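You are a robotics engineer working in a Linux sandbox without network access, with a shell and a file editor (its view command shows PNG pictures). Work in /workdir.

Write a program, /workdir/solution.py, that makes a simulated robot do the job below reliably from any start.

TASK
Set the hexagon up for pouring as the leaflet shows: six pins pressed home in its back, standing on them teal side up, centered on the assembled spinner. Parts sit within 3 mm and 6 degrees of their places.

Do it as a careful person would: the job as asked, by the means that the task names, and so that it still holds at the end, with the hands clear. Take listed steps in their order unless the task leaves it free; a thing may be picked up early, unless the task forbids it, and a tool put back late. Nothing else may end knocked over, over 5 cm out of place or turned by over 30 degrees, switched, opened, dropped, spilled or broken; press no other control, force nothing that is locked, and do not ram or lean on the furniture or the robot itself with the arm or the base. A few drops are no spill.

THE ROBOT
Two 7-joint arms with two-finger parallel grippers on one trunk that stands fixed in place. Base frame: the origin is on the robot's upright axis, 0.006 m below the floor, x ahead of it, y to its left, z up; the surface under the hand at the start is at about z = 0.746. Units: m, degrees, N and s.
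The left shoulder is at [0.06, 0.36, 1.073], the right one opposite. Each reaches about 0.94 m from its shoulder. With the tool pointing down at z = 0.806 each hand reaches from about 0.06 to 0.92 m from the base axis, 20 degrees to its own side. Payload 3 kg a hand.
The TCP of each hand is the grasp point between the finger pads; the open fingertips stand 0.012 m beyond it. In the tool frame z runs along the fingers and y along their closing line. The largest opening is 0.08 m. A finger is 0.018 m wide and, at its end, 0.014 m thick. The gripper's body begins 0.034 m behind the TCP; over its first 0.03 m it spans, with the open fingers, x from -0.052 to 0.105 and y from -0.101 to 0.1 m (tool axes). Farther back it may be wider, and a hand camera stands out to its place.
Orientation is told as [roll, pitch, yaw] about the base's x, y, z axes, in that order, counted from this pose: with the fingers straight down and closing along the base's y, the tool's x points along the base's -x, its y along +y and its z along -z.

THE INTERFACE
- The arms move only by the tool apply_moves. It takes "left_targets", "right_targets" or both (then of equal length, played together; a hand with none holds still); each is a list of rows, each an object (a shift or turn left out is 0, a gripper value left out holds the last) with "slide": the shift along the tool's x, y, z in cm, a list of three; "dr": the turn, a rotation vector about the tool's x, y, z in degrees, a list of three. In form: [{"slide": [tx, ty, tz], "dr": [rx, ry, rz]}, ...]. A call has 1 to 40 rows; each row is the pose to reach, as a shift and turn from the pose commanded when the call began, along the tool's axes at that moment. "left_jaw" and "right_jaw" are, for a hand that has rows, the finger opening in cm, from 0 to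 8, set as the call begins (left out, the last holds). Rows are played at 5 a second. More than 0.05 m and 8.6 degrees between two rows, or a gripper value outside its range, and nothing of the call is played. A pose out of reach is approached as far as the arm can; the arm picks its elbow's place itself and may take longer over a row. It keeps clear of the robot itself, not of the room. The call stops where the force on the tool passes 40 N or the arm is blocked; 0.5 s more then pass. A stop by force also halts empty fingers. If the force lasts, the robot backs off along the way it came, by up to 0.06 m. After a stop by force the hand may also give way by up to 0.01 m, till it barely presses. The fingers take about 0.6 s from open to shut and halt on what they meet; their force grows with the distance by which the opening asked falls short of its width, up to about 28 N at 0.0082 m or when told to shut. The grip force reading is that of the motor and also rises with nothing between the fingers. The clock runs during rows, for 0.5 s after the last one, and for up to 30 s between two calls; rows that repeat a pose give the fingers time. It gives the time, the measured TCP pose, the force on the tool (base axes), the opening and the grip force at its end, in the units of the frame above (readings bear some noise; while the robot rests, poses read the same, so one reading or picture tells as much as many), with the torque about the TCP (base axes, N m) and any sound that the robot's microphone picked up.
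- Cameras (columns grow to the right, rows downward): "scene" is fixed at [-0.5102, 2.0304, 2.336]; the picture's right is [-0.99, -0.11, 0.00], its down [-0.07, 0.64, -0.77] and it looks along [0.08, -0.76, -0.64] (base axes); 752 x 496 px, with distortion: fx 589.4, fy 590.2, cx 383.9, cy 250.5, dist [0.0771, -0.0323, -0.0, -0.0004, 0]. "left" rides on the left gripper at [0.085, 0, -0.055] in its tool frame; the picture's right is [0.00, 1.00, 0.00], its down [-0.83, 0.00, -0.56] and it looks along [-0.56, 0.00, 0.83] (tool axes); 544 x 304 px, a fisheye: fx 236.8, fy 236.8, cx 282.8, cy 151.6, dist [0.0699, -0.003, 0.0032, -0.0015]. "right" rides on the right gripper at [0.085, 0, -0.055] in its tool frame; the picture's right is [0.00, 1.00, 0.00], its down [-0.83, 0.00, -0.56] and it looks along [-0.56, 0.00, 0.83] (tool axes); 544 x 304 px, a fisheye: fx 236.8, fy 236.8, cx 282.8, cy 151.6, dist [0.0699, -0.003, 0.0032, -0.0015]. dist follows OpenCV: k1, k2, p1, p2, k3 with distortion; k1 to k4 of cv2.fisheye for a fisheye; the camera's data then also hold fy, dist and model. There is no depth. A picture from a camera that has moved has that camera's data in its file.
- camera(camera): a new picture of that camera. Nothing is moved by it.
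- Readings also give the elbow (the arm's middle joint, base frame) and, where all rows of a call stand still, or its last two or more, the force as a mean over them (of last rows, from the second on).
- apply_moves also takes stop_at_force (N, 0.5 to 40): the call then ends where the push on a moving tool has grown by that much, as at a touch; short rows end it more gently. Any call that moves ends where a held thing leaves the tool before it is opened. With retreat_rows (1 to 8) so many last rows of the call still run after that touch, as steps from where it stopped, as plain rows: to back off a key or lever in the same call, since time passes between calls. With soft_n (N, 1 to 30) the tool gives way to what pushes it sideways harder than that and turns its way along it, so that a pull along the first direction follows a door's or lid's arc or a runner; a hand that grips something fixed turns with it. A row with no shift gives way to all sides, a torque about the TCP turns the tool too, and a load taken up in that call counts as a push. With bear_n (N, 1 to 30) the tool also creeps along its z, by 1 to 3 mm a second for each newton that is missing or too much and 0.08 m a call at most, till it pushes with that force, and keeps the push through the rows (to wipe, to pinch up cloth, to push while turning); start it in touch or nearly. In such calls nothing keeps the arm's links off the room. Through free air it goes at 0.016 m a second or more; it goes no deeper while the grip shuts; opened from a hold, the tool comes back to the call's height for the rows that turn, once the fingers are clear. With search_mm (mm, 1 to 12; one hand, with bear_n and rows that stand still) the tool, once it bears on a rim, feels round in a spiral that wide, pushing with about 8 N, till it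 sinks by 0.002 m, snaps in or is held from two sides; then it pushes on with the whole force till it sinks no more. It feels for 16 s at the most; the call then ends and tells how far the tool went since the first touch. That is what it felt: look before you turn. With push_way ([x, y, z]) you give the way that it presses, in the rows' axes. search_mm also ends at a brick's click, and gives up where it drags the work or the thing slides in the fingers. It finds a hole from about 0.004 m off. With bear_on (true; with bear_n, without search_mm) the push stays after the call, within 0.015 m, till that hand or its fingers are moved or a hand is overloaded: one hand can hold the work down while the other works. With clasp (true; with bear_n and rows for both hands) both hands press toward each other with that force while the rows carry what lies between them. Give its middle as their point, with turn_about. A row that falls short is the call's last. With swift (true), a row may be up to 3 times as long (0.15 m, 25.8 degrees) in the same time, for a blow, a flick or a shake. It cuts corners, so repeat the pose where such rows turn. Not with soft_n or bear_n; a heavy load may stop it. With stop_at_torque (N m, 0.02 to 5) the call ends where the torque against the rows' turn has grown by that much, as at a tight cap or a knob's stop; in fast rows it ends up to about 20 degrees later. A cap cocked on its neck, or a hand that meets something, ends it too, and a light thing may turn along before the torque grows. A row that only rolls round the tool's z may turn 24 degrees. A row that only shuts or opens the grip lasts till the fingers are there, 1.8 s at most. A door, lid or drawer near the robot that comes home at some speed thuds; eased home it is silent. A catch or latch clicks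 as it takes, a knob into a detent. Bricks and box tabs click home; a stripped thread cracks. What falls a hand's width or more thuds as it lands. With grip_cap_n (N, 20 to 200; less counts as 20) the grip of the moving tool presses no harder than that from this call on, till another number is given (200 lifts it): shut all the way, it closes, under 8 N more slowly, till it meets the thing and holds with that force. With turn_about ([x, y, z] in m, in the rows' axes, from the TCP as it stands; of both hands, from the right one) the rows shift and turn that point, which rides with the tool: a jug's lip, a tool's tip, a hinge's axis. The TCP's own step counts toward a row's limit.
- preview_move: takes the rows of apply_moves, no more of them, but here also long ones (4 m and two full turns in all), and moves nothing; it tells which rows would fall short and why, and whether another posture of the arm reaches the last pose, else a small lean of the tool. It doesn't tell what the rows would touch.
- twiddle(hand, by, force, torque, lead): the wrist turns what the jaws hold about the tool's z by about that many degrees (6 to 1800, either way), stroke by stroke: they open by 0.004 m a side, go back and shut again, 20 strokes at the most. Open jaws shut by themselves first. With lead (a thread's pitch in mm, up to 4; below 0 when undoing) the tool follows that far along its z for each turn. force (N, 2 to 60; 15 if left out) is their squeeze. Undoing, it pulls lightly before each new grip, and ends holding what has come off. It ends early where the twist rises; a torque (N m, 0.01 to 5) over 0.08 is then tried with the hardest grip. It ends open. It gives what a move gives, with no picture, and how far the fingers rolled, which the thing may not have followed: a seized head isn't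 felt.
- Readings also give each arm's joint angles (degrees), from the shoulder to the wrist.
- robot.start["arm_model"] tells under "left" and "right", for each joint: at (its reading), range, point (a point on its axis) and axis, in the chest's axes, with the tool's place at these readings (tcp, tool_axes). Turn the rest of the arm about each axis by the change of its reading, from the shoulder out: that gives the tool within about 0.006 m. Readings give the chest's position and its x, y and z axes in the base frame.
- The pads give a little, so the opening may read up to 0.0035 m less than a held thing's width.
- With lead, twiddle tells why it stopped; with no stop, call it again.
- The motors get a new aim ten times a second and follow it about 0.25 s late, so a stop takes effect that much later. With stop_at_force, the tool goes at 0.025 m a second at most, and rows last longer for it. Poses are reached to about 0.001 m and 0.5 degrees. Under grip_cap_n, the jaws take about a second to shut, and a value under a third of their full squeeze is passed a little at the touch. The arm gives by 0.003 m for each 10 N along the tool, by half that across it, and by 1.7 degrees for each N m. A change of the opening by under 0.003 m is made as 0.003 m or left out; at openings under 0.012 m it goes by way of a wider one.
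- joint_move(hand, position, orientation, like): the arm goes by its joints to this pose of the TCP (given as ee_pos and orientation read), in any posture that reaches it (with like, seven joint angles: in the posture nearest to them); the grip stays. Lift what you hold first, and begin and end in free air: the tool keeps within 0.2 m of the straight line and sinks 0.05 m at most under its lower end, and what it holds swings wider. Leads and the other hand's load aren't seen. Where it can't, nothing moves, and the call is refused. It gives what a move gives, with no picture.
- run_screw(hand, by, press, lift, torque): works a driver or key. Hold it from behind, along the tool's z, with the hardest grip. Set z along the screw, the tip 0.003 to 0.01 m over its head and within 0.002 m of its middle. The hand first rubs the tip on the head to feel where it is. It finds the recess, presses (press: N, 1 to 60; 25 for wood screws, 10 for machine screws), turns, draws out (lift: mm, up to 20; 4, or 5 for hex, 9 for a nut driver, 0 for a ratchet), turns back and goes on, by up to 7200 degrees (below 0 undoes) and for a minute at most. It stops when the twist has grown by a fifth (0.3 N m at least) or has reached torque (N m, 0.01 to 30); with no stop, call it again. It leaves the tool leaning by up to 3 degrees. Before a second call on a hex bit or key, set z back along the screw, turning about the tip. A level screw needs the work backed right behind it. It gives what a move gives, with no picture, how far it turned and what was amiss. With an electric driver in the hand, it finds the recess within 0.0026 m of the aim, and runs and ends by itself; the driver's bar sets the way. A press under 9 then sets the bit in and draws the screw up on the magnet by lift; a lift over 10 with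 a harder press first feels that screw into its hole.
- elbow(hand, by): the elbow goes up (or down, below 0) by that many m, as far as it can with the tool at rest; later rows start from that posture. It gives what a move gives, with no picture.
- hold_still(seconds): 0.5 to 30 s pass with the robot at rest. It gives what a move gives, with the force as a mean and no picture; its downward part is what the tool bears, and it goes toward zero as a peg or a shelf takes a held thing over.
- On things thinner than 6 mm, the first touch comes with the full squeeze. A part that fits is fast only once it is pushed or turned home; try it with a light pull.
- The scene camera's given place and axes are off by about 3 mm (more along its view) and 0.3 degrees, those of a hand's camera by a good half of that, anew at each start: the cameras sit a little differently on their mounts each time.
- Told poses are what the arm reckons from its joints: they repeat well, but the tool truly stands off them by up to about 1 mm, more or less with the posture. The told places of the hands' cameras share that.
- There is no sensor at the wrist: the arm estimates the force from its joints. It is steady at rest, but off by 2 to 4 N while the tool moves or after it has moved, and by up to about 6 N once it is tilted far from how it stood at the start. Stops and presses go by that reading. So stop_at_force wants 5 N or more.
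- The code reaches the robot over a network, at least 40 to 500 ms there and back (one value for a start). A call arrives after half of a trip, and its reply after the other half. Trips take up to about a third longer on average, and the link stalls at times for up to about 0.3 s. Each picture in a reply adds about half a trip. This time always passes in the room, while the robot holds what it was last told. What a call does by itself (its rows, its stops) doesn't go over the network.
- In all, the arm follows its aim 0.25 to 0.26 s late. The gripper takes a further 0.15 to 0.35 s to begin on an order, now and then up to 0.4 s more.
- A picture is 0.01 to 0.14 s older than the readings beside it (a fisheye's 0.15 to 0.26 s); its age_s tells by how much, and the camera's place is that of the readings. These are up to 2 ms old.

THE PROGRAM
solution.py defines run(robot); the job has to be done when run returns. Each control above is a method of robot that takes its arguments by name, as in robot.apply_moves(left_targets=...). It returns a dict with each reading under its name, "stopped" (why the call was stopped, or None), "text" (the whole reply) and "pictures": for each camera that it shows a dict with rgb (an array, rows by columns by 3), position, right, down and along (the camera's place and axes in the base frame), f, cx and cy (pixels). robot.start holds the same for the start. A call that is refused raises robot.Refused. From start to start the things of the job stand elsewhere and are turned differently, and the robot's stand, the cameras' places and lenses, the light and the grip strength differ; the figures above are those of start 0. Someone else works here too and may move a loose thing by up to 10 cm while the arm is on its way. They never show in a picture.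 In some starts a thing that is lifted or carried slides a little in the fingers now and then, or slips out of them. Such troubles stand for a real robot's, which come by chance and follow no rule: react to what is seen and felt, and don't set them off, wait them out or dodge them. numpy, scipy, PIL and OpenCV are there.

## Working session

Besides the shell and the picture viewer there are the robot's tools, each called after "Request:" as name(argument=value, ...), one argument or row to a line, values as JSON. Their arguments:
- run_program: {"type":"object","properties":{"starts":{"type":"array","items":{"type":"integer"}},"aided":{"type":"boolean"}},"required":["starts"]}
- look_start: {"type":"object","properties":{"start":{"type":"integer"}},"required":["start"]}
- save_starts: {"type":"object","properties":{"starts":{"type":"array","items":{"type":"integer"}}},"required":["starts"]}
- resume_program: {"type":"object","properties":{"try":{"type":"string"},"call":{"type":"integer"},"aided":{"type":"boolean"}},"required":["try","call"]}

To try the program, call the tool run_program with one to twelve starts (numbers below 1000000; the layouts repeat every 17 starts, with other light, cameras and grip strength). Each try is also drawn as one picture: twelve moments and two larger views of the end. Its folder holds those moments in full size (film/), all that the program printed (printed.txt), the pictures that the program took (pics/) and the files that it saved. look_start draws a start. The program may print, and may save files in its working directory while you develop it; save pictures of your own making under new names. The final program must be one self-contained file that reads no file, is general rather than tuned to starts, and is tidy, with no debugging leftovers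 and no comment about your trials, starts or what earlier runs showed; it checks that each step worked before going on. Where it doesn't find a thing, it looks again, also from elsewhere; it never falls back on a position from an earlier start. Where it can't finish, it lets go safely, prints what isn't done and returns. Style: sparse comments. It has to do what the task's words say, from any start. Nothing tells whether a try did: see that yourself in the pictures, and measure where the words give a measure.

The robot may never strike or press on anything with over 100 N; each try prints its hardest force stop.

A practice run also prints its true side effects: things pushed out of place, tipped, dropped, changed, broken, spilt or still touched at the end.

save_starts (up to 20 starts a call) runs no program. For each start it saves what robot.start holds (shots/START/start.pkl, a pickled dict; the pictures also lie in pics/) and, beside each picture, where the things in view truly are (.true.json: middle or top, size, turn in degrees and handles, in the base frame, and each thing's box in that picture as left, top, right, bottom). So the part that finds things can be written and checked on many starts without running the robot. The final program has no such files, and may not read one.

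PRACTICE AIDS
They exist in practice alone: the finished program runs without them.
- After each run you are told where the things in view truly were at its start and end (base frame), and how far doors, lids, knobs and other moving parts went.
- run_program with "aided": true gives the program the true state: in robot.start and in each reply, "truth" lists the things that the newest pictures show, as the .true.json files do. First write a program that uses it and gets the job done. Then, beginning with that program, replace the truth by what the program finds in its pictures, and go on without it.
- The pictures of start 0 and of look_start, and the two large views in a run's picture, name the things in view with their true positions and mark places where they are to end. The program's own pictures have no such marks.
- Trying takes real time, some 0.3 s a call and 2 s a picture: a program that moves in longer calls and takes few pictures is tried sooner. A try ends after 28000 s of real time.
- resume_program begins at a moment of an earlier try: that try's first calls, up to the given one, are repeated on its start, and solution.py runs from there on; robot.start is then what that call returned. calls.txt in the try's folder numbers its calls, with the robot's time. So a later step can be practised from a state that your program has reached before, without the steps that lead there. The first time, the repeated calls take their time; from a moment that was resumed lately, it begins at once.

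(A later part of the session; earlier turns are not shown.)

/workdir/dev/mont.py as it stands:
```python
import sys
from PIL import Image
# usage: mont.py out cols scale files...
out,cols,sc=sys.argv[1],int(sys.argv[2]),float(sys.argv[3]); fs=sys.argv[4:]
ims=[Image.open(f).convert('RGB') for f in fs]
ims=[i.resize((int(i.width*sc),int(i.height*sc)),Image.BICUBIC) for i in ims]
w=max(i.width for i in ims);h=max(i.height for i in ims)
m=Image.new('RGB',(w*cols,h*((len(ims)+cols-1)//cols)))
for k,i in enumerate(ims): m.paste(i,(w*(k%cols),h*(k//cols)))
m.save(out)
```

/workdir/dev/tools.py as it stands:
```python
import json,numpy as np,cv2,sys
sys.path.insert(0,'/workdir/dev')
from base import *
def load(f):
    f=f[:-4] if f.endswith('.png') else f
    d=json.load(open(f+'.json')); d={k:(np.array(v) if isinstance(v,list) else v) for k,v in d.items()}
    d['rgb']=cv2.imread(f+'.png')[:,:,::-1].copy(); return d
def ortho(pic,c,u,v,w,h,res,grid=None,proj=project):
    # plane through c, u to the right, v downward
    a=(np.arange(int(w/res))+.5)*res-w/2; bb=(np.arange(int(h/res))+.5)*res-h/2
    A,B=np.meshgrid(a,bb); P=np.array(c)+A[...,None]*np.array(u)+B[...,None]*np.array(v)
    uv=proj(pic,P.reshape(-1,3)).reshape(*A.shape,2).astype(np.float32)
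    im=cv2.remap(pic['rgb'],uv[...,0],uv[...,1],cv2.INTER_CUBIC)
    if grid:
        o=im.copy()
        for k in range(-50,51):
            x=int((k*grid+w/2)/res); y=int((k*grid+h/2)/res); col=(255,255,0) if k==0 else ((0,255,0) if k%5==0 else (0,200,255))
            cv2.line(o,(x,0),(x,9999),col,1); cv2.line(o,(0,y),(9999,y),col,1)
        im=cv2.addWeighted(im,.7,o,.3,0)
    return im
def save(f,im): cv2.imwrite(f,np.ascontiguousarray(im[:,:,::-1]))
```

```bash
cd /workdir; cat > dev/mot.py <<'E'
import numpy as np, cv2, pickle
from scipy.spatial.transform import Rotation as Rot
R0 = np.diag([-1.0, 1.0, -1.0])
CAM_P = np.array([0.085, 0, -0.055])
def rpy(r,p,y): return Rot.from_euler('xyz',[r,p,y],degrees=True).as_matrix()@R0
def to_rpy(R): return Rot.from_matrix(R@R0.T).as_euler('xyz',degrees=True)
def unit(v): v=np.array(v,float); return v/np.linalg.norm(v)
def frame(z,x):
    z=unit(z); x=np.array(x,float); x=unit(x-z*(x@z)); return np.column_stack([x,np.cross(z,x),z])
def rot(axis,deg): return Rot.from_rotvec(unit(axis)*deg,degrees=True).as_matrix()
class Bot:
    def __init__(s,robot):
        s.r=robot; s.last=robot.start; s.truth=robot.start.get('truth',[])
        s.cmd={h:s.pose(h) for h in ('left','right')}
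    def pose(s,h):
        return np.array(s.last[h+'_ee_pos'],float), rpy(*s.last[h+'_orientation'])
    def log(s,h,tag):
        r=s.last; p,R=s.pose(h); c,C=s.cmd[h]
        extra=[l[:150] for l in r['text'].split('\n') if not l.startswith(('left','right','time','chest'))]
        print(tag,h[0],r[h+'_ee_pos'],r[h+'_orientation'],'e',np.round((p-c)*1000,1),round(np.degrees(Rot.from_matrix(C.T@R).magnitude()),1),'F',r[h+'_wrist_force'],'op',r[h+'_opening'],'q',[int(v) for v in r[h+'_joint angles']],r['time'],extra or '')
    def rows(s,h,poses):
        c,C=s.cmd[h]
        return [{'slide':[float(v) for v in C.T@(p-c)*100],'dr':[float(v) for v in Rot.from_matrix(C.T@R).as_rotvec(degrees=True)]} for p,R in poses]
    def play(s,paths,jaws={},**kw):
        a={h+'_targets':s.rows(h,P) for h,P in paths.items()}
        a.update({h+'_jaw':100*j for h,j in jaws.items() if j is not None})
        s.last=s.r.apply_moves(**a,**kw)
        for h,P in paths.items():
            p,R=s.pose(h)
            if s.last['stopped'] or 'bear_n' in kw:
                c=s.cmd[h][0]; d=P[-1][0]-c
                if np.linalg.norm(d)>1e-6 and 'stop_at_force' in kw: s.cmd[h]=(c+unit(d)*((p-c)@unit(d)),P[-1][1])
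                else: s.cmd[h]=(p,R)
            else: s.cmd[h]=P[-1]
            s.log(h,'mv')
        return s.last
    def line(s,h,p,R,step=0.04,ang=8,n=None):
        c,C=s.cmd[h]; p=c if p is None else np.array(p,float); R=C if R is None else R
        rv=Rot.from_matrix(C.T@R).as_rotvec()
        n=n or int(max(1,np.ceil(np.linalg.norm(p-c)/step),np.ceil(np.degrees(np.linalg.norm(rv))/ang)))
        return [(c+(p-c)*k/n,C@Rot.from_rotvec(rv*k/n).as_matrix()) for k in range(1,n+1)]
    def move(s,h,p=None,R=None,step=0.04,ang=8,jaw=None,hold=1,**kw):
        P=s.line(h,p,R,step,ang); P+=[P[-1]]*hold
        while P:
            s.play({h:P[:40]},{h:jaw},**kw); P=P[40:]
            if s.last['stopped']: break
        return s.last
    def rel(s,h,d,**kw): return s.move(h,s.cmd[h][0]+np.array(d,float),**kw)
    def grip(s,h,j,hold=4,**kw): return s.move(h,jaw=j,hold=hold,**kw)
    def jm(s,h,p,R,**kw):
        try: s.last=s.r.joint_move(hand=h,position=[float(v) for v in p],orientation=[float(v) for v in to_rpy(R)],**kw)
        except s.r.Refused as e:
            print('REFUSED',e); return False
        s.cmd[h]=(np.array(p,float),R); s.log(h,'jm'); return True
    def look(s,c):
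        r=s.r.camera(camera=c); s.truth=r.get('truth',[]); return r['pictures'][c]
    def tr(s,name,near=None):
        L=[t for t in s.truth if name in t['name'] and 'centre' in t]
        if near is not None: L.sort(key=lambda t:np.linalg.norm(np.array(t['centre'])-near))
        if L: print('   TRUTH',name,L[0]['centre'],L[0].get('yaw'),L[0].get('tilt'),L[0].get('foot_top_z')); return L[0]
E
cat > dev/ex4.py <<'E'
def run(robot):
    b=Bot(robot); D=rpy(0,0,0)
    b.move('right',[0.5,-0.5,1.05],D)
    c=np.array([0.341,-0.234,0.761]); hd=25.4; n=np.array([np.cos(np.radians(hd)),np.sin(np.radians(hd)),0])
    g=c+n*(0.01975-0.012); R=rpy(0,0,hd-180)
    b.move('left',[0.45,-0.1,0.92],rpy(0,0,-80),jaw=0.026)
    b.move('left',[g[0],g[1],0.81],R); b.look('left')
    b.move('left',[g[0],g[1],0.78],R); b.look('left')
    b.move('left',[g[0],g[1],0.762],R,step=0.003,stop_at_force=5)
    b.rel('left',[0,0,0.0015]); b.look('left')
    b.grip('left',0); b.look('left')
    b.rel('left',[0,0,0.05],step=0.02); b.look('left'); b.tr('pin',b.pose('left')[0])
    H=np.array([0.5,-0.03,0.93]); RA=rpy(0,-45,-90); RB=rpy(0,-45,90)
    b.rel('left',[0,0,0.1])
    b.move('left',H,RA); b.look('left'); b.tr('pin',H)
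    T=H+RA@np.array([-0.02225,0,0.0065])
    b.move('right',T-RB[:,2]*0.1,RB,jaw=0.03); b.look('right')
    b.move('right',T-RB[:,2]*0.03,RB); b.look('right')
    b.move('right',T-RB[:,2]*0.015,RB); b.look('right')
    b.move('right',T,RB,step=0.003,stop_at_force=6); b.look('right'); b.look('left'); b.tr('pin',H)
    b.grip('right',0); b.log('left','  '); b.look('right'); b.tr('pin',H)
    b.grip('left',0.03); b.log('right','  '); b.look('right'); b.tr('pin',H)
    b.move('right',T-RB[:,2]*0.05,RB); b.look('right'); b.tr('pin',H)
    # show it to the left camera
    b.move('right',[0.5,-0.1,0.95],D); b.look('right'); b.tr('pin',b.pose('right')[0])
    RC=rpy(0,-50,-90)
    b.move('left',np.array([0.5,0.05,0.935])-RC@CAM_P,RC,jaw=0.08); b.look('left')
    b.move('left',np.array([0.5,0.0,0.90])-rpy(0,-20,-90)@CAM_P+[0,0.1,0],rpy(0,-20,-90)); b.look('left')
E
cat dev/mot.py dev/ex4.py > solution.py
```

```text
(no output)
```

Request:
run_program(
  starts=[0],
  aided=true,
)

```text
start 0: the program ran to its end; ended at 41 s after 37 calls; force stops 1, the hardest at 50 N; side effects: none; picture: runs/006_start0/film.png
truly, at the start (base frame, m): spinner foot middle [0.563, 0.016, 0.774], turned -97.0 degrees; small turntable disc middle [0.417, 0.054, 0.775], turned 82.0 degrees; round drip platter middle [0.599, 0.313, 0.775], turned -97.0 degrees; small hexagon panel middle [0.549, -0.219, 0.762], turned -150.0 degrees; jumbo pin middle [0.337, -0.095, 0.753], turned 180.0 degrees; jumbo pin middle [0.328, -0.141, 0.753], turned -95.0 degrees; jumbo pin middle [0.376, -0.2, 0.769], turned 83.0 degrees; jumbo pin middle [0.341, -0.234, 0.761], turned 128.0 degrees; jumbo pin middle [0.383, -0.323, 0.761], turned -145.0 degrees; jumbo pin middle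 [0.414, -0.373, 0.761], turned -145.0 degrees; spinner kit board middle [0.524, 0.021, 0.761], turned -97.0 degrees; spinner leaflet middle [0.91, -0.017, 0.879], turned -117.0 degrees
truly, at the end (base frame, m): spinner foot middle [0.563, 0.016, 0.774], turned -97.0 degrees; small turntable disc middle [0.417, 0.054, 0.775], turned 82.0 degrees; round drip platter middle [0.599, 0.313, 0.775], turned -97.0 degrees; small hexagon panel middle [0.549, -0.219, 0.762], turned -150.0 degrees; jumbo pin middle [0.337, -0.095, 0.753], turned 180.0 degrees; jumbo pin middle [0.328, -0.141, 0.753], turned -92.0 degrees; jumbo pin middle [0.376, -0.2, 0.769], turned 83.0 degrees; jumbo pin middle [0.342, -0.237, 0.761], turned -70.0 degrees; jumbo pin middle [0.383, -0.323, 0.761], turned -145.0 degrees; jumbo pin middle [0.414, -0.373, 0.761], turned -145.0 degrees; spinner kit board middle [0.524, 0.021, 0.761], turned -97.0 degrees; spinner leaflet middle [0.91, -0.017, 0.879], turned -117.0 degrees
94] [-0.1, 0.1, -154.5] e [-0.5 -0.4 -0.2] 0.2 F [0.6, -0.9, -1.2] op 0.0 q [33, 32, 35, 100, -23, 54, -76] 16.8 
mv l [0.5, -0.0295, 0.9302] [-0.2, -44.9, -89.9] e [0.  0.5 0.2] 0.2 F [0.6, -2.1, -2.4] op 0.0 q [-30, 35, 70, 133, 34, 10, -93] 19.8 
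   TRUTH pin [0.563, 0.016, 0.774] -97.0 0 [0.754, 0.795]
mv r [0.4989, -0.1203, 1.0115] [-0.2, -44.8, 90.3] e [-1.1  0.7 -0.3] 0.3 F [1.6, -2.4, -0.9] op 0.0304 q [36, -6, -17, 140, 60, 47, -115] 23.4 
mv r [0.4989, -0.0716, 0.9616] [-0.1, -44.8, 90.2] e [-1.1 -0.1 -0.8] 0.2 F [1.8, 0.0, 1.3] op 0.0304 q [39, 2, -13, 138, 71, 42, -121] 24.7 
mv r [0.4992, -0.0609, 0.9514] [-0.1, -44.9, 90.2] e [-0.8  0.  -0.3] 0.2 F [-0.2, -1.1, 1.0] op 0.0304 q [39, 4, -12, 137, 74, 41, -123] 26.1 
mv r [0.4989, -0.0502, 0.941] [-0.1, -44.8, 90.2] e [-1.1  0.1 -0.1] 0.2 F [3.9, -2.9, 1.5] op 0.0304 q [40, 6, -12, 136, 76, 41, -124] 28.2 
   TRUTH pin [0.563, 0.016, 0.774] -97.0 0 [0.754, 0.795]
mv r [0.499, -0.0503, 0.9411] [-0.1, -44.8, 90.2] e [-1.  0. -0.] 0.2 F [3.9, -2.8, 1.4] op 0.0 q [40, 6, -12, 136, 76, 41, -124] 31.0 
   l [0.5002, -0.03, 0.93] [-0.2, -44.8, -90.0] e [0.2 0.  0. ] 0.3 F [0.9, -2.5, -1.7] op 0.0 q [-30, 35, 70, 133, 33, 10, -93] 31.0 
   TRUTH pin [0.563, 0.016, 0.774] -97.0 0 [0.754, 0.795]
mv l [0.5002, -0.03, 0.93] [-0.2, -44.8, -90.0] e [0.2 0.  0. ] 0.3 F [1.0, -2.5, -1.8] op 0.03 q [-30, 35, 70, 133, 33, 10, -93] 33.1 
   r [0.499, -0.0503, 0.9411] [-0.1, -44.8, 90.2] e [-1.  0. -0.] 0.2 F [3.8, -3.0, 1.5] op 0.0 q [40, 6, -12, 136, 76, 41, -124] 33.1 
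   TRUTH pin [0.563, 0.016, 0.774] -97.0 0 [0.754, 0.795]
mv r [0.4987, -0.0858, 0.9765] [-0.1, -44.8, 90.2] e [-1.3 -0.1  0. ] 0.2 F [1.8, -0.6, -0.1] op 0.0 q [37, 0, -14, 139, 68, 43, -119] 34.5 
   TRUTH pin [0.563, 0.016, 0.774] -97.0 0 [0.754, 0.795]
mv r [0.4919, -0.0959, 0.9576] [2.0, -3.2, 4.8] e [-8.1  4.1  7.6] 6.1 F [-30.8, -2.1, 17.8] op 0.0 q [37, 0, -5, 137, 0, 38, 26] 38.1 
   TRUTH pin [0.563, 0.016, 0.774] -97.0 0 [0.754, 0.795]
mv l [0.5126, -0.0242, 0.9261] [-8.3, -45.3, -82.5] e [0. 0. 0.] 0.0 F [3.7, 0.6, -3.3] op 0.0519 q [-30, 36, 67, 130, 34, 15, -90] 39.1 ['stops so far: 1, the hardest at 50 N', 'stopped in row 2 (left hand): the force on the tool passed its limit at 50 N (the readings are from after the stop) (hand on the other arm); the comma']
mv l [0.501, 0.001, 0.8785] [2.0, -20.1, -90.8] e [ 1.  -0.3  1.1] 1.9 F [0.5, -3.3, -2.3] op 0.03 q [1, 21, 35, 132, 11, 17, -67] 40.8 ['stops so far: 1, the hardest at 50 N']
```

```bash
cd /workdir; R=$(ls -d runs/* | tail -1); cut -c1-260 $R/printed.txt | head -24; ls $R/pics/*.png | tail -n +4 | xargs -n1 basename | tr '\n' ' '; python3 dev/mont.py m.png 4 0.9 $(ls $R/pics/*.png | tail -n +4)
```

```text
mv r [0.4995, -0.5005, 1.0502] [0.0, 0.0, 0.1] e [-0.5 -0.5  0.2] 0.1 F [0.9, -1.6, 0.2] op 0.08 q [-7, -13, -10, 136, -2, 56, -15] 1.8 
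mv l [0.4498, -0.1003, 0.9202] [0.1, 0.2, -79.8] e [-0.2 -0.3  0.2] 0.3 F [1.5, -1.4, -1.0] op 0.0257 q [30, 21, 20, 114, -10, 45, -23] 4.8 
mv l [0.3482, -0.2309, 0.8097] [-0.2, 0.1, -154.6] e [ 0.2 -0.2 -0.3] 0.2 F [0.3, 0.3, 0.0] op 0.0257 q [37, 44, 29, 100, -30, 43, -72] 7.7 
mv l [0.348, -0.2308, 0.78] [-0.1, 0.1, -154.5] e [-0.  -0.1  0. ] 0.2 F [1.7, -1.5, -1.8] op 0.0257 q [38, 47, 27, 99, -31, 41, -71] 9.0 
mv l [0.348, -0.2309, 0.7781] [-0.1, 0.1, -154.5] e [-0.  -0.2  0. ] 0.2 F [1.0, -2.6, -2.0] op 0.0257 q [38, 48, 27, 99, -31, 40, -71] 10.4 ["stopped in row 3 (left hand): the force on the tool changed by as much as was asked; the commanded pose now lies on t
mv l [0.348, -0.2308, 0.7794] [-0.1, 0.1, -154.5] e [-0.  -0.1 -0.2] 0.2 F [1.1, -3.3, -2.9] op 0.0257 q [38, 47, 27, 99, -31, 41, -71] 11.5 
mv l [0.348, -0.2309, 0.7799] [-0.1, 0.1, -154.5] e [-0.  -0.2  0.3] 0.2 F [0.8, -2.6, -1.9] op 0.0 q [38, 47, 27, 99, -31, 41, -71] 13.7 
mv l [0.3479, -0.2307, 0.8291] [-0.1, 0.1, -154.5] e [-0.1 -0.  -0.5] 0.2 F [0.9, -0.5, -1.1] op 0.0 q [36, 42, 30, 100, -29, 44, -72] 15.2 
   TRUTH pin [0.342, -0.237, 0.761] -70.0 92 [0.752, 0.77]
mv l [0.3475, -0.2311, 0.9294] [-0.1, 0.1, -154.5] e [-0.5 -0.4 -0.2] 0.2 F [0.6, -0.9, -1.2] op 0.0 q [33, 32, 35, 100, -23, 54, -76] 16.8 
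mv l [0.5, -0.0295, 0.9302] [-0.2, -44.9, -89.9] e [0.  0.5 0.2] 0.2 F [0.6, -2.1, -2.4] op 0.0 q [-30, 35, 70, 133, 34, 10, -93] 19.8 
   TRUTH pin [0.563, 0.016, 0.774] -97.0 0 [0.754, 0.795]
mv r [0.4989, -0.1203, 1.0115] [-0.2, -44.8, 90.3] e [-1.1  0.7 -0.3] 0.3 F [1.6, -2.4, -0.9] op 0.0304 q [36, -6, -17, 140, 60, 47, -115] 23.4 
mv r [0.4989, -0.0716, 0.9616] [-0.1, -44.8, 90.2] e [-1.1 -0.1 -0.8] 0.2 F [1.8, 0.0, 1.3] op 0.0304 q [39, 2, -13, 138, 71, 42, -121] 24.7 
mv r [0.4992, -0.0609, 0.9514] [-0.1, -44.9, 90.2] e [-0.8  0.  -0.3] 0.2 F [-0.2, -1.1, 1.0] op 0.0304 q [39, 4, -12, 137, 74, 41, -123] 26.1 
mv r [0.4989, -0.0502, 0.941] [-0.1, -44.8, 90.2] e [-1.1  0.1 -0.1] 0.2 F [3.9, -2.9, 1.5] op 0.0304 q [40, 6, -12, 136, 76, 41, -124] 28.2 
   TRUTH pin [0.563, 0.016, 0.774] -97.0 0 [0.754, 0.795]
mv r [0.499, -0.0503, 0.9411] [-0.1, -44.8, 90.2] e [-1.  0. -0.] 0.2 F [3.9, -2.8, 1.4] op 0.0 q [40, 6, -12, 136, 76, 41, -124] 31.0 
   l [0.5002, -0.03, 0.93] [-0.2, -44.8, -90.0] e [0.2 0.  0. ] 0.3 F [0.9, -2.5, -1.7] op 0.0 q [-30, 35, 70, 133, 33, 10, -93] 31.0 
   TRUTH pin [0.563, 0.016, 0.774] -97.0 0 [0.754, 0.795]
mv l [0.5002, -0.03, 0.93] [-0.2, -44.8, -90.0] e [0.2 0.  0. ] 0.3 F [1.0, -2.5, -1.8] op 0.03 q [-30, 35, 70, 133, 33, 10, -93] 33.1 
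   r [0.499, -0.0503, 0.9411] [-0.1, -44.8, 90.2] e [-1.  0. -0.] 0.2 F [3.8, -3.0, 1.5] op 0.0 q [40, 6, -12, 136, 76, 41, -124] 33.1 
   TRUTH pin [0.563, 0.016, 0.774] -97.0 0 [0.754, 0.795]
mv r [0.4987, -0.0858, 0.9765] [-0.1, -44.8, 90.2] e [-1.3 -0.1  0. ] 0.2 F [1.8, -0.6, -0.1] op 0.0 q [37, 0, -14, 139, 68, 43, -119] 34.5 
005_left.png 007_left.png 010_left.png 013_left.png 015_left.png 019_left.png 021_right.png 023_right.png 026_right.png 028_right.png 029_left.png 032_right.png 034_right.png 036_right.png 039_right.png 041_left.png 043_left.png 
```

View /workdir/m.png

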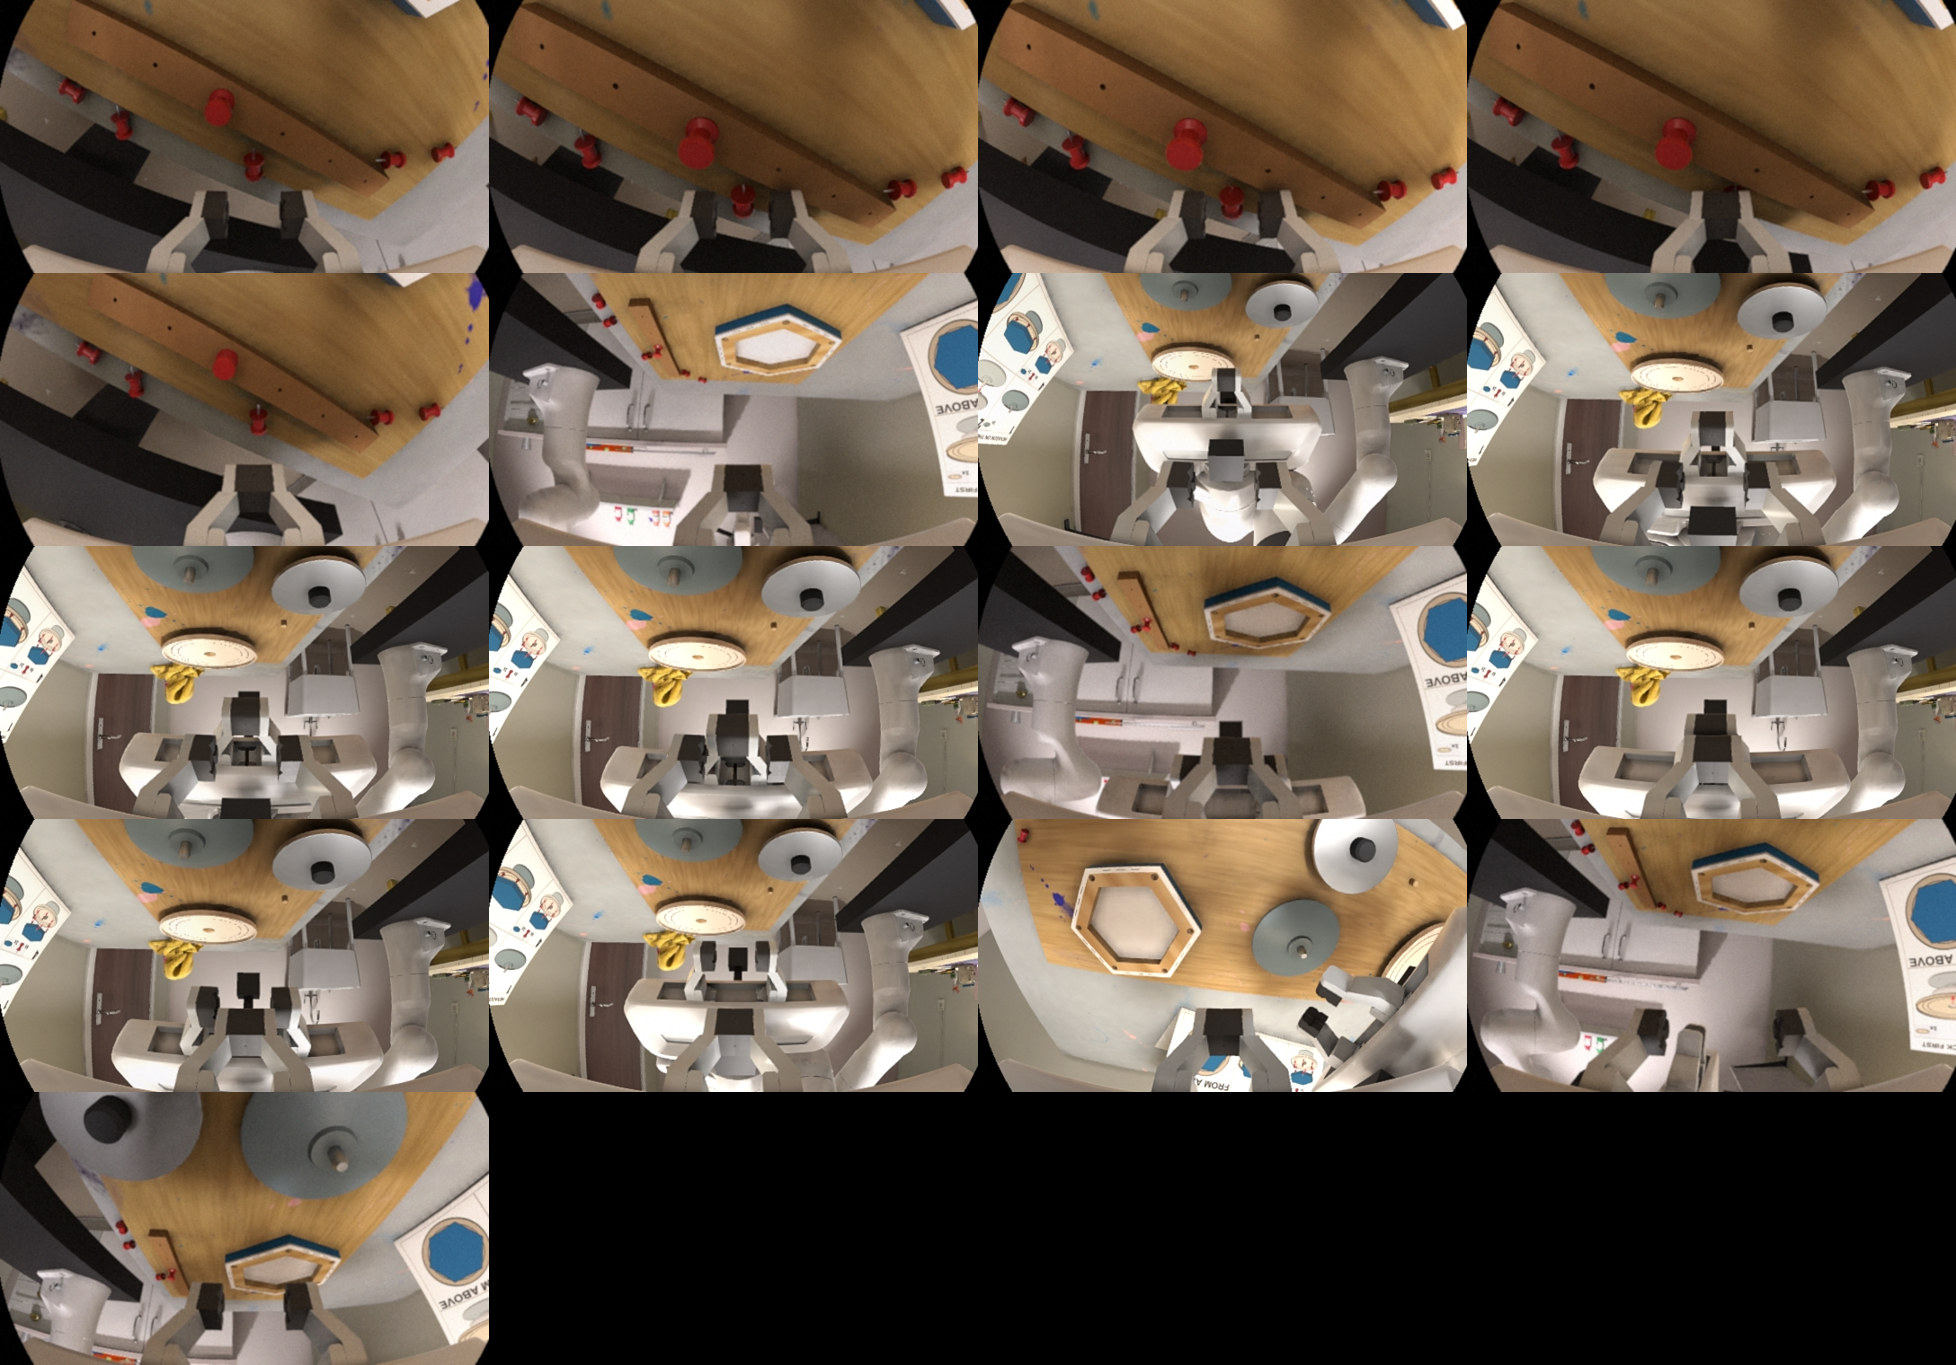

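```bash
cd /workdir; cat >> dev/tools.py <<'E'
import pickle
def toolcam(pic):
    c=dict(pic); c['position']=CAM_P.copy(); a=np.arctan2(0.5628,0.8266)
    c['right']=np.array([0,1.,0]); c['down']=np.array([-np.cos(a),0,-np.sin(a)]); c['along']=np.array([-np.sin(a),0,np.cos(a)]); return c
def start(s): return pickle.load(open(f'/workdir/shots/{s}/start.pkl','rb'))
E
python3 - <<'E'
import sys; sys.path.insert(0,'/workdir/dev')
from tools import *
for s in range(17):
  S=start(s)
  for h in ('left','right'):
    p=S['pictures'][h]; R=rpy(*S[h+'_orientation']); t=np.array(S[h+'_ee_pos'])
    if s<6: print(s,h,p['rgb'].shape,p['f'],p['cx'],p['cy'],p['dist'],np.round(R.T@(p['position']-t),4),np.round(R.T@p['along'],4),S[h+'_opening'])
rows=[]
for s,h in [(0,'left'),(0,'right'),(1,'right'),(3,'left')]:
    rows.append(ortho(toolcam(start(s)['pictures'][h]),[0.00875,0,-0.012],[0,1,0],[0,0,-1],0.22,0.06,0.00012,0.005))
rows.append(ortho(toolcam(load('runs/006_start0/pics/019_left')),[0.00875,0,-0.012],[0,1,0],[0,0,-1],0.22,0.06,0.00012,0.005))
save('m.png',np.vstack(rows[1:]))
E
```

```text
0 left (304, 544, 3) 236.8 282.8 151.6 [ 0.0699 -0.003   0.0032 -0.0015] [ 0.0854  0.001  -0.0545] [-5.628e-01  5.000e-04  8.266e-01] 0.08
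0 right (304, 544, 3) 236.8 282.8 151.6 [ 0.0699 -0.003   0.0032 -0.0015] [ 0.0853 -0.0002 -0.0556] [-5.637e-01 -7.000e-04  8.260e-01] 0.08
1 left (304, 544, 3) 236.8 282.8 151.6 [ 0.0699 -0.003   0.0032 -0.0015] [ 0.0851  0.0007 -0.0542] [-0.5627 -0.0016  0.8267] 0.0799
1 right (304, 544, 3) 236.8 282.8 151.6 [ 0.0699 -0.003   0.0032 -0.0015] [ 0.0853 -0.0002 -0.0558] [-0.5632 -0.0013  0.8263] 0.0799
2 left (304, 544, 3) 236.8 282.8 151.6 [ 0.0699 -0.003   0.0032 -0.0015] [ 0.0854  0.0013 -0.0543] [-5.631e-01  2.000e-04  8.264e-01] 0.08
2 right (304, 544, 3) 236.8 282.8 151.6 [ 0.0699 -0.003   0.0032 -0.0015] [ 0.0852 -0.0004 -0.0559] [-5.627e-01  6.000e-04  8.267e-01] 0.08
3 left (304, 544, 3) 236.8 282.8 151.6 [ 0.0699 -0.003   0.0032 -0.0015] [ 0.0858  0.001  -0.054 ] [-5.624e-01 -4.000e-04  8.269e-01] 0.08
3 right (304, 544, 3) 236.8 282.8 151.6 [ 0.0699 -0.003   0.0032 -0.0015] [ 0.0849 -0.0001 -0.0555] [-5.617e-01 -6.000e-04  8.274e-01] 0.08
4 left (304, 544, 3) 236.8 282.8 151.6 [ 0.0699 -0.003   0.0032 -0.0015] [ 0.0855  0.001  -0.0544] [-0.5609  0.0009  0.828 ] 0.08
4 right (304, 544, 3) 236.8 282.8 151.6 [ 0.0699 -0.003   0.0032 -0.0015] [ 0.0852 -0.0002 -0.0556] [-0.561   0.0014  0.8278] 0.08
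5 left (304, 544, 3) 236.8 282.8 151.6 [ 0.0699 -0.003   0.0032 -0.0015] [ 0.0855  0.001  -0.0544] [-0.562  -0.0017  0.8273] 0.0801
5 right (304, 544, 3) 236.8 282.8 151.6 [ 0.0699 -0.003   0.0032 -0.0015] [ 0.0855 -0.0002 -0.0557] [-5.624e-01 -7.000e-04  8.269e-01] 0.0801
```

View /workdir/m.png

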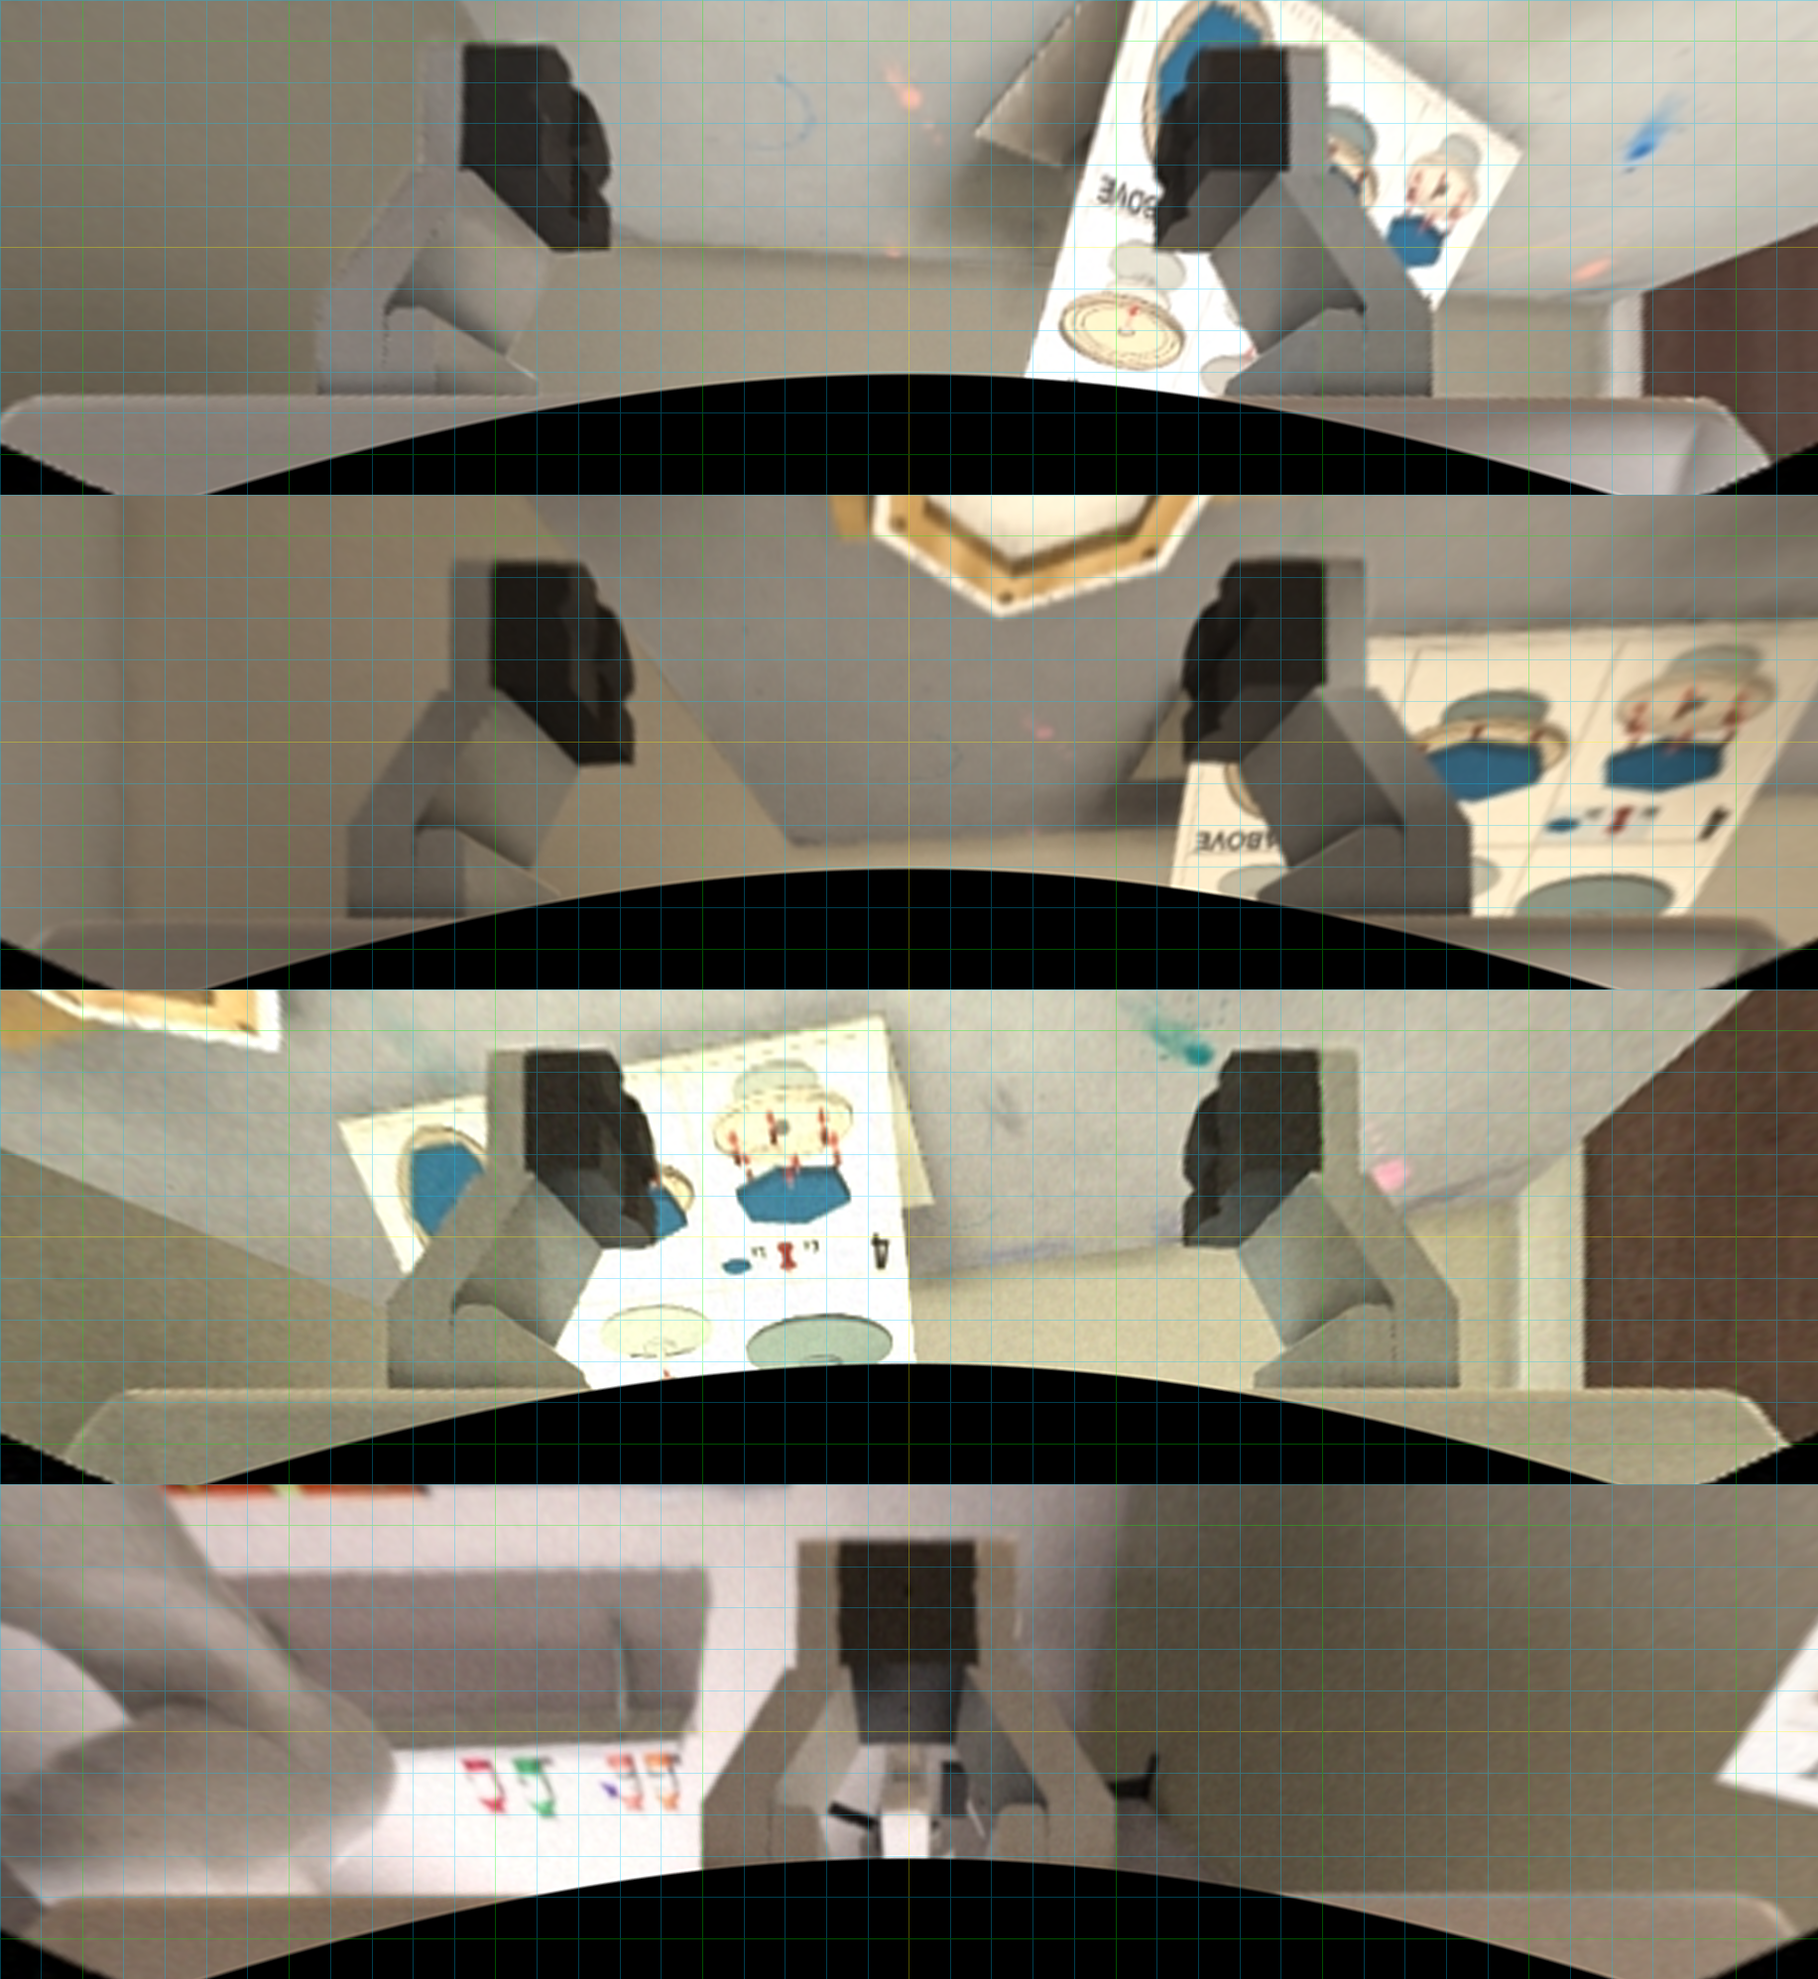

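```bash
cd /workdir; python3 - <<'E'
import sys; sys.path.insert(0,'/workdir/dev')
from tools import *
import re
L=[('005_left',[0.3482, -0.2309, 0.8097],[-0.2, 0.1, -154.6]),('007_left',[0.348, -0.2308, 0.78],[-0.1, 0.1, -154.5]),('015_left',[0.3479, -0.2307, 0.8291],[-0.1, 0.1, -154.5]),('019_left',[0.5, -0.0295, 0.9302],[-0.2, -44.9, -89.9]),('021_right',[0.4989, -0.1203, 1.0115],[-0.2, -44.8, 90.3]),('028_right',[0.4989, -0.0502, 0.941],[-0.1, -44.8, 90.2])]
for n,t,o in L:
    p=load('runs/006_start0/pics/'+n); R=rpy(*o); d=p['position']-t-R@CAM_P
    print(n,'base',np.round(d*1000,1),'tool',np.round(R.T@d*1000,1),np.round(R.T@p['along'],4),np.round(R.T@p['right'],4))
for s in range(17):
  S=start(s); o=[]
  for h in ('left','right'):
    p=S['pictures'][h]; R=rpy(*S[h+'_orientation']); t=np.array(S[h+'_ee_pos'])
    o.append(np.round((p['position']-t-R@CAM_P)*1000,1))
  print(s,*o,p['f'],p['cx'],S['left_ee_pos'],S['right_ee_pos'])
E
```

```text
005_left base [ 0.4 -0.8 -0.8] tool [0.  0.9 0.8] [-5.619e-01  5.000e-04  8.272e-01] [-3.0000e-04  1.0001e+00 -7.0000e-04]
007_left base [ 0.7 -0.6 -0.8] tool [0.4 0.8 0.8] [-5.619e-01 -8.000e-04  8.272e-01] [-7.e-04  1.e+00  5.e-04]
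015_left base [ 0.8 -0.9 -0.5] tool [0.4 1.1 0.5] [-5.620e-01 -6.000e-04  8.272e-01] [-6.e-04  1.e+00  3.e-04]
019_left base [ 1.4 -0.1 -0.7] tool [0.4 1.4 0.6] [-0.5614 -0.0016  0.8275] [-1.5e-03  1.0e+00  9.0e-04]
021_right base [ 0.4 -0.7 -0.1] tool [ 0.6 -0.4 -0.4] [-5.636e-01  3.000e-04  8.261e-01] [6.e-04 1.e+00 0.e+00]
028_right base [ 0.3 -0.5  0.3] tool [ 0.2 -0.2 -0.6] [-5.632e-01 -5.000e-04  8.263e-01] [2.e-04 1.e+00 7.e-04]
0 [-0.4  1.  -0.5] [-0.3 -0.2  0.6] 236.8 282.8 [0.5155, 0.1207, 1.0001] [0.4756, -0.3061, 1.0738]
1 [-0.1  0.7 -0.8] [-0.3 -0.2  0.8] 236.8 282.8 [0.6051, 0.3, 1.0672] [0.5196, -0.2112, 0.9985]
2 [-0.4  1.3 -0.7] [-0.2 -0.4  0.9] 236.8 282.8 [0.626, 0.1911, 1.0685] [0.4466, -0.2528, 1.1015]
3 [-0.8  1.  -1. ] [ 0.1 -0.1  0.5] 236.8 282.8 [0.4223, 0.4038, 1.0416] [0.4825, -0.0468, 1.0384]
4 [-0.5  1.  -0.6] [-0.2 -0.2  0.6] 236.8 282.8 [0.518, 0.2729, 1.0217] [0.5444, -0.1905, 1.0663]
5 [-0.5  1.  -0.6] [-0.5 -0.2  0.7] 236.8 282.8 [0.5129, 0.2473, 0.9888] [0.4813, -0.196, 1.0369]
6 [-0.7  0.9 -0.6] [-0.5 -0.1  0.4] 236.8 282.8 [0.5888, 0.2748, 1.0639] [0.5722, -0.2367, 1.0909]
7 [-0.4  1.1 -0.4] [-0.1 -0.4  0.6] 236.8 282.8 [0.5347, 0.3097, 1.0705] [0.637, -0.2281, 1.0868]
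8 [-0.3  0.9 -0.8] [-0.2 -0.3  0.8] 236.8 282.8 [0.6043, 0.0225, 1.0608] [0.4217, -0.3087, 1.0009]
9 [-0.5  1.5 -0.8] [-0.1 -0.2  0.5] 236.8 282.8 [0.5546, 0.3095, 1.0176] [0.5828, -0.2101, 1.0304]
10 [-0.2  0.9 -0.9] [-0.2 -0.1  0.6] 236.8 282.8 [0.558, 0.3632, 1.0065] [0.5247, -0.1095, 1.0799]
11 [-0.5  0.9 -0.7] [-0.3 -0.4  1. ] 236.8 282.8 [0.6493, 0.1986, 1.079] [0.5244, -0.3142, 1.0898]
12 [-0.5  1.  -0.7] [-0.3 -0.6  0.8] 236.8 282.8 [0.5528, 0.1289, 1.0395] [0.573, -0.2497, 1.0985]
13 [-0.4  1.2 -0.8] [-0.3 -0.6  0.6] 236.8 282.8 [0.5572, 0.3962, 1.0222] [0.5843, -0.1202, 1.0676]
14 [-0.3  0.9 -0.9] [-0.4 -0.5  0.7] 236.8 282.8 [0.5669, 0.342, 0.9944] [0.5639, -0.1477, 1.0439]
15 [-0.3  0.8 -0.6] [-0.8 -0.5  0.8] 236.8 282.8 [0.4484, 0.3577, 1.025] [0.4844, -0.0346, 1.022]
16 [-0.5  0.6 -0.8] [-0.  -0.4  0.6] 236.8 282.8 [0.5326, 0.3855, 1.0445] [0.4836, -0.0408, 1.041]
```

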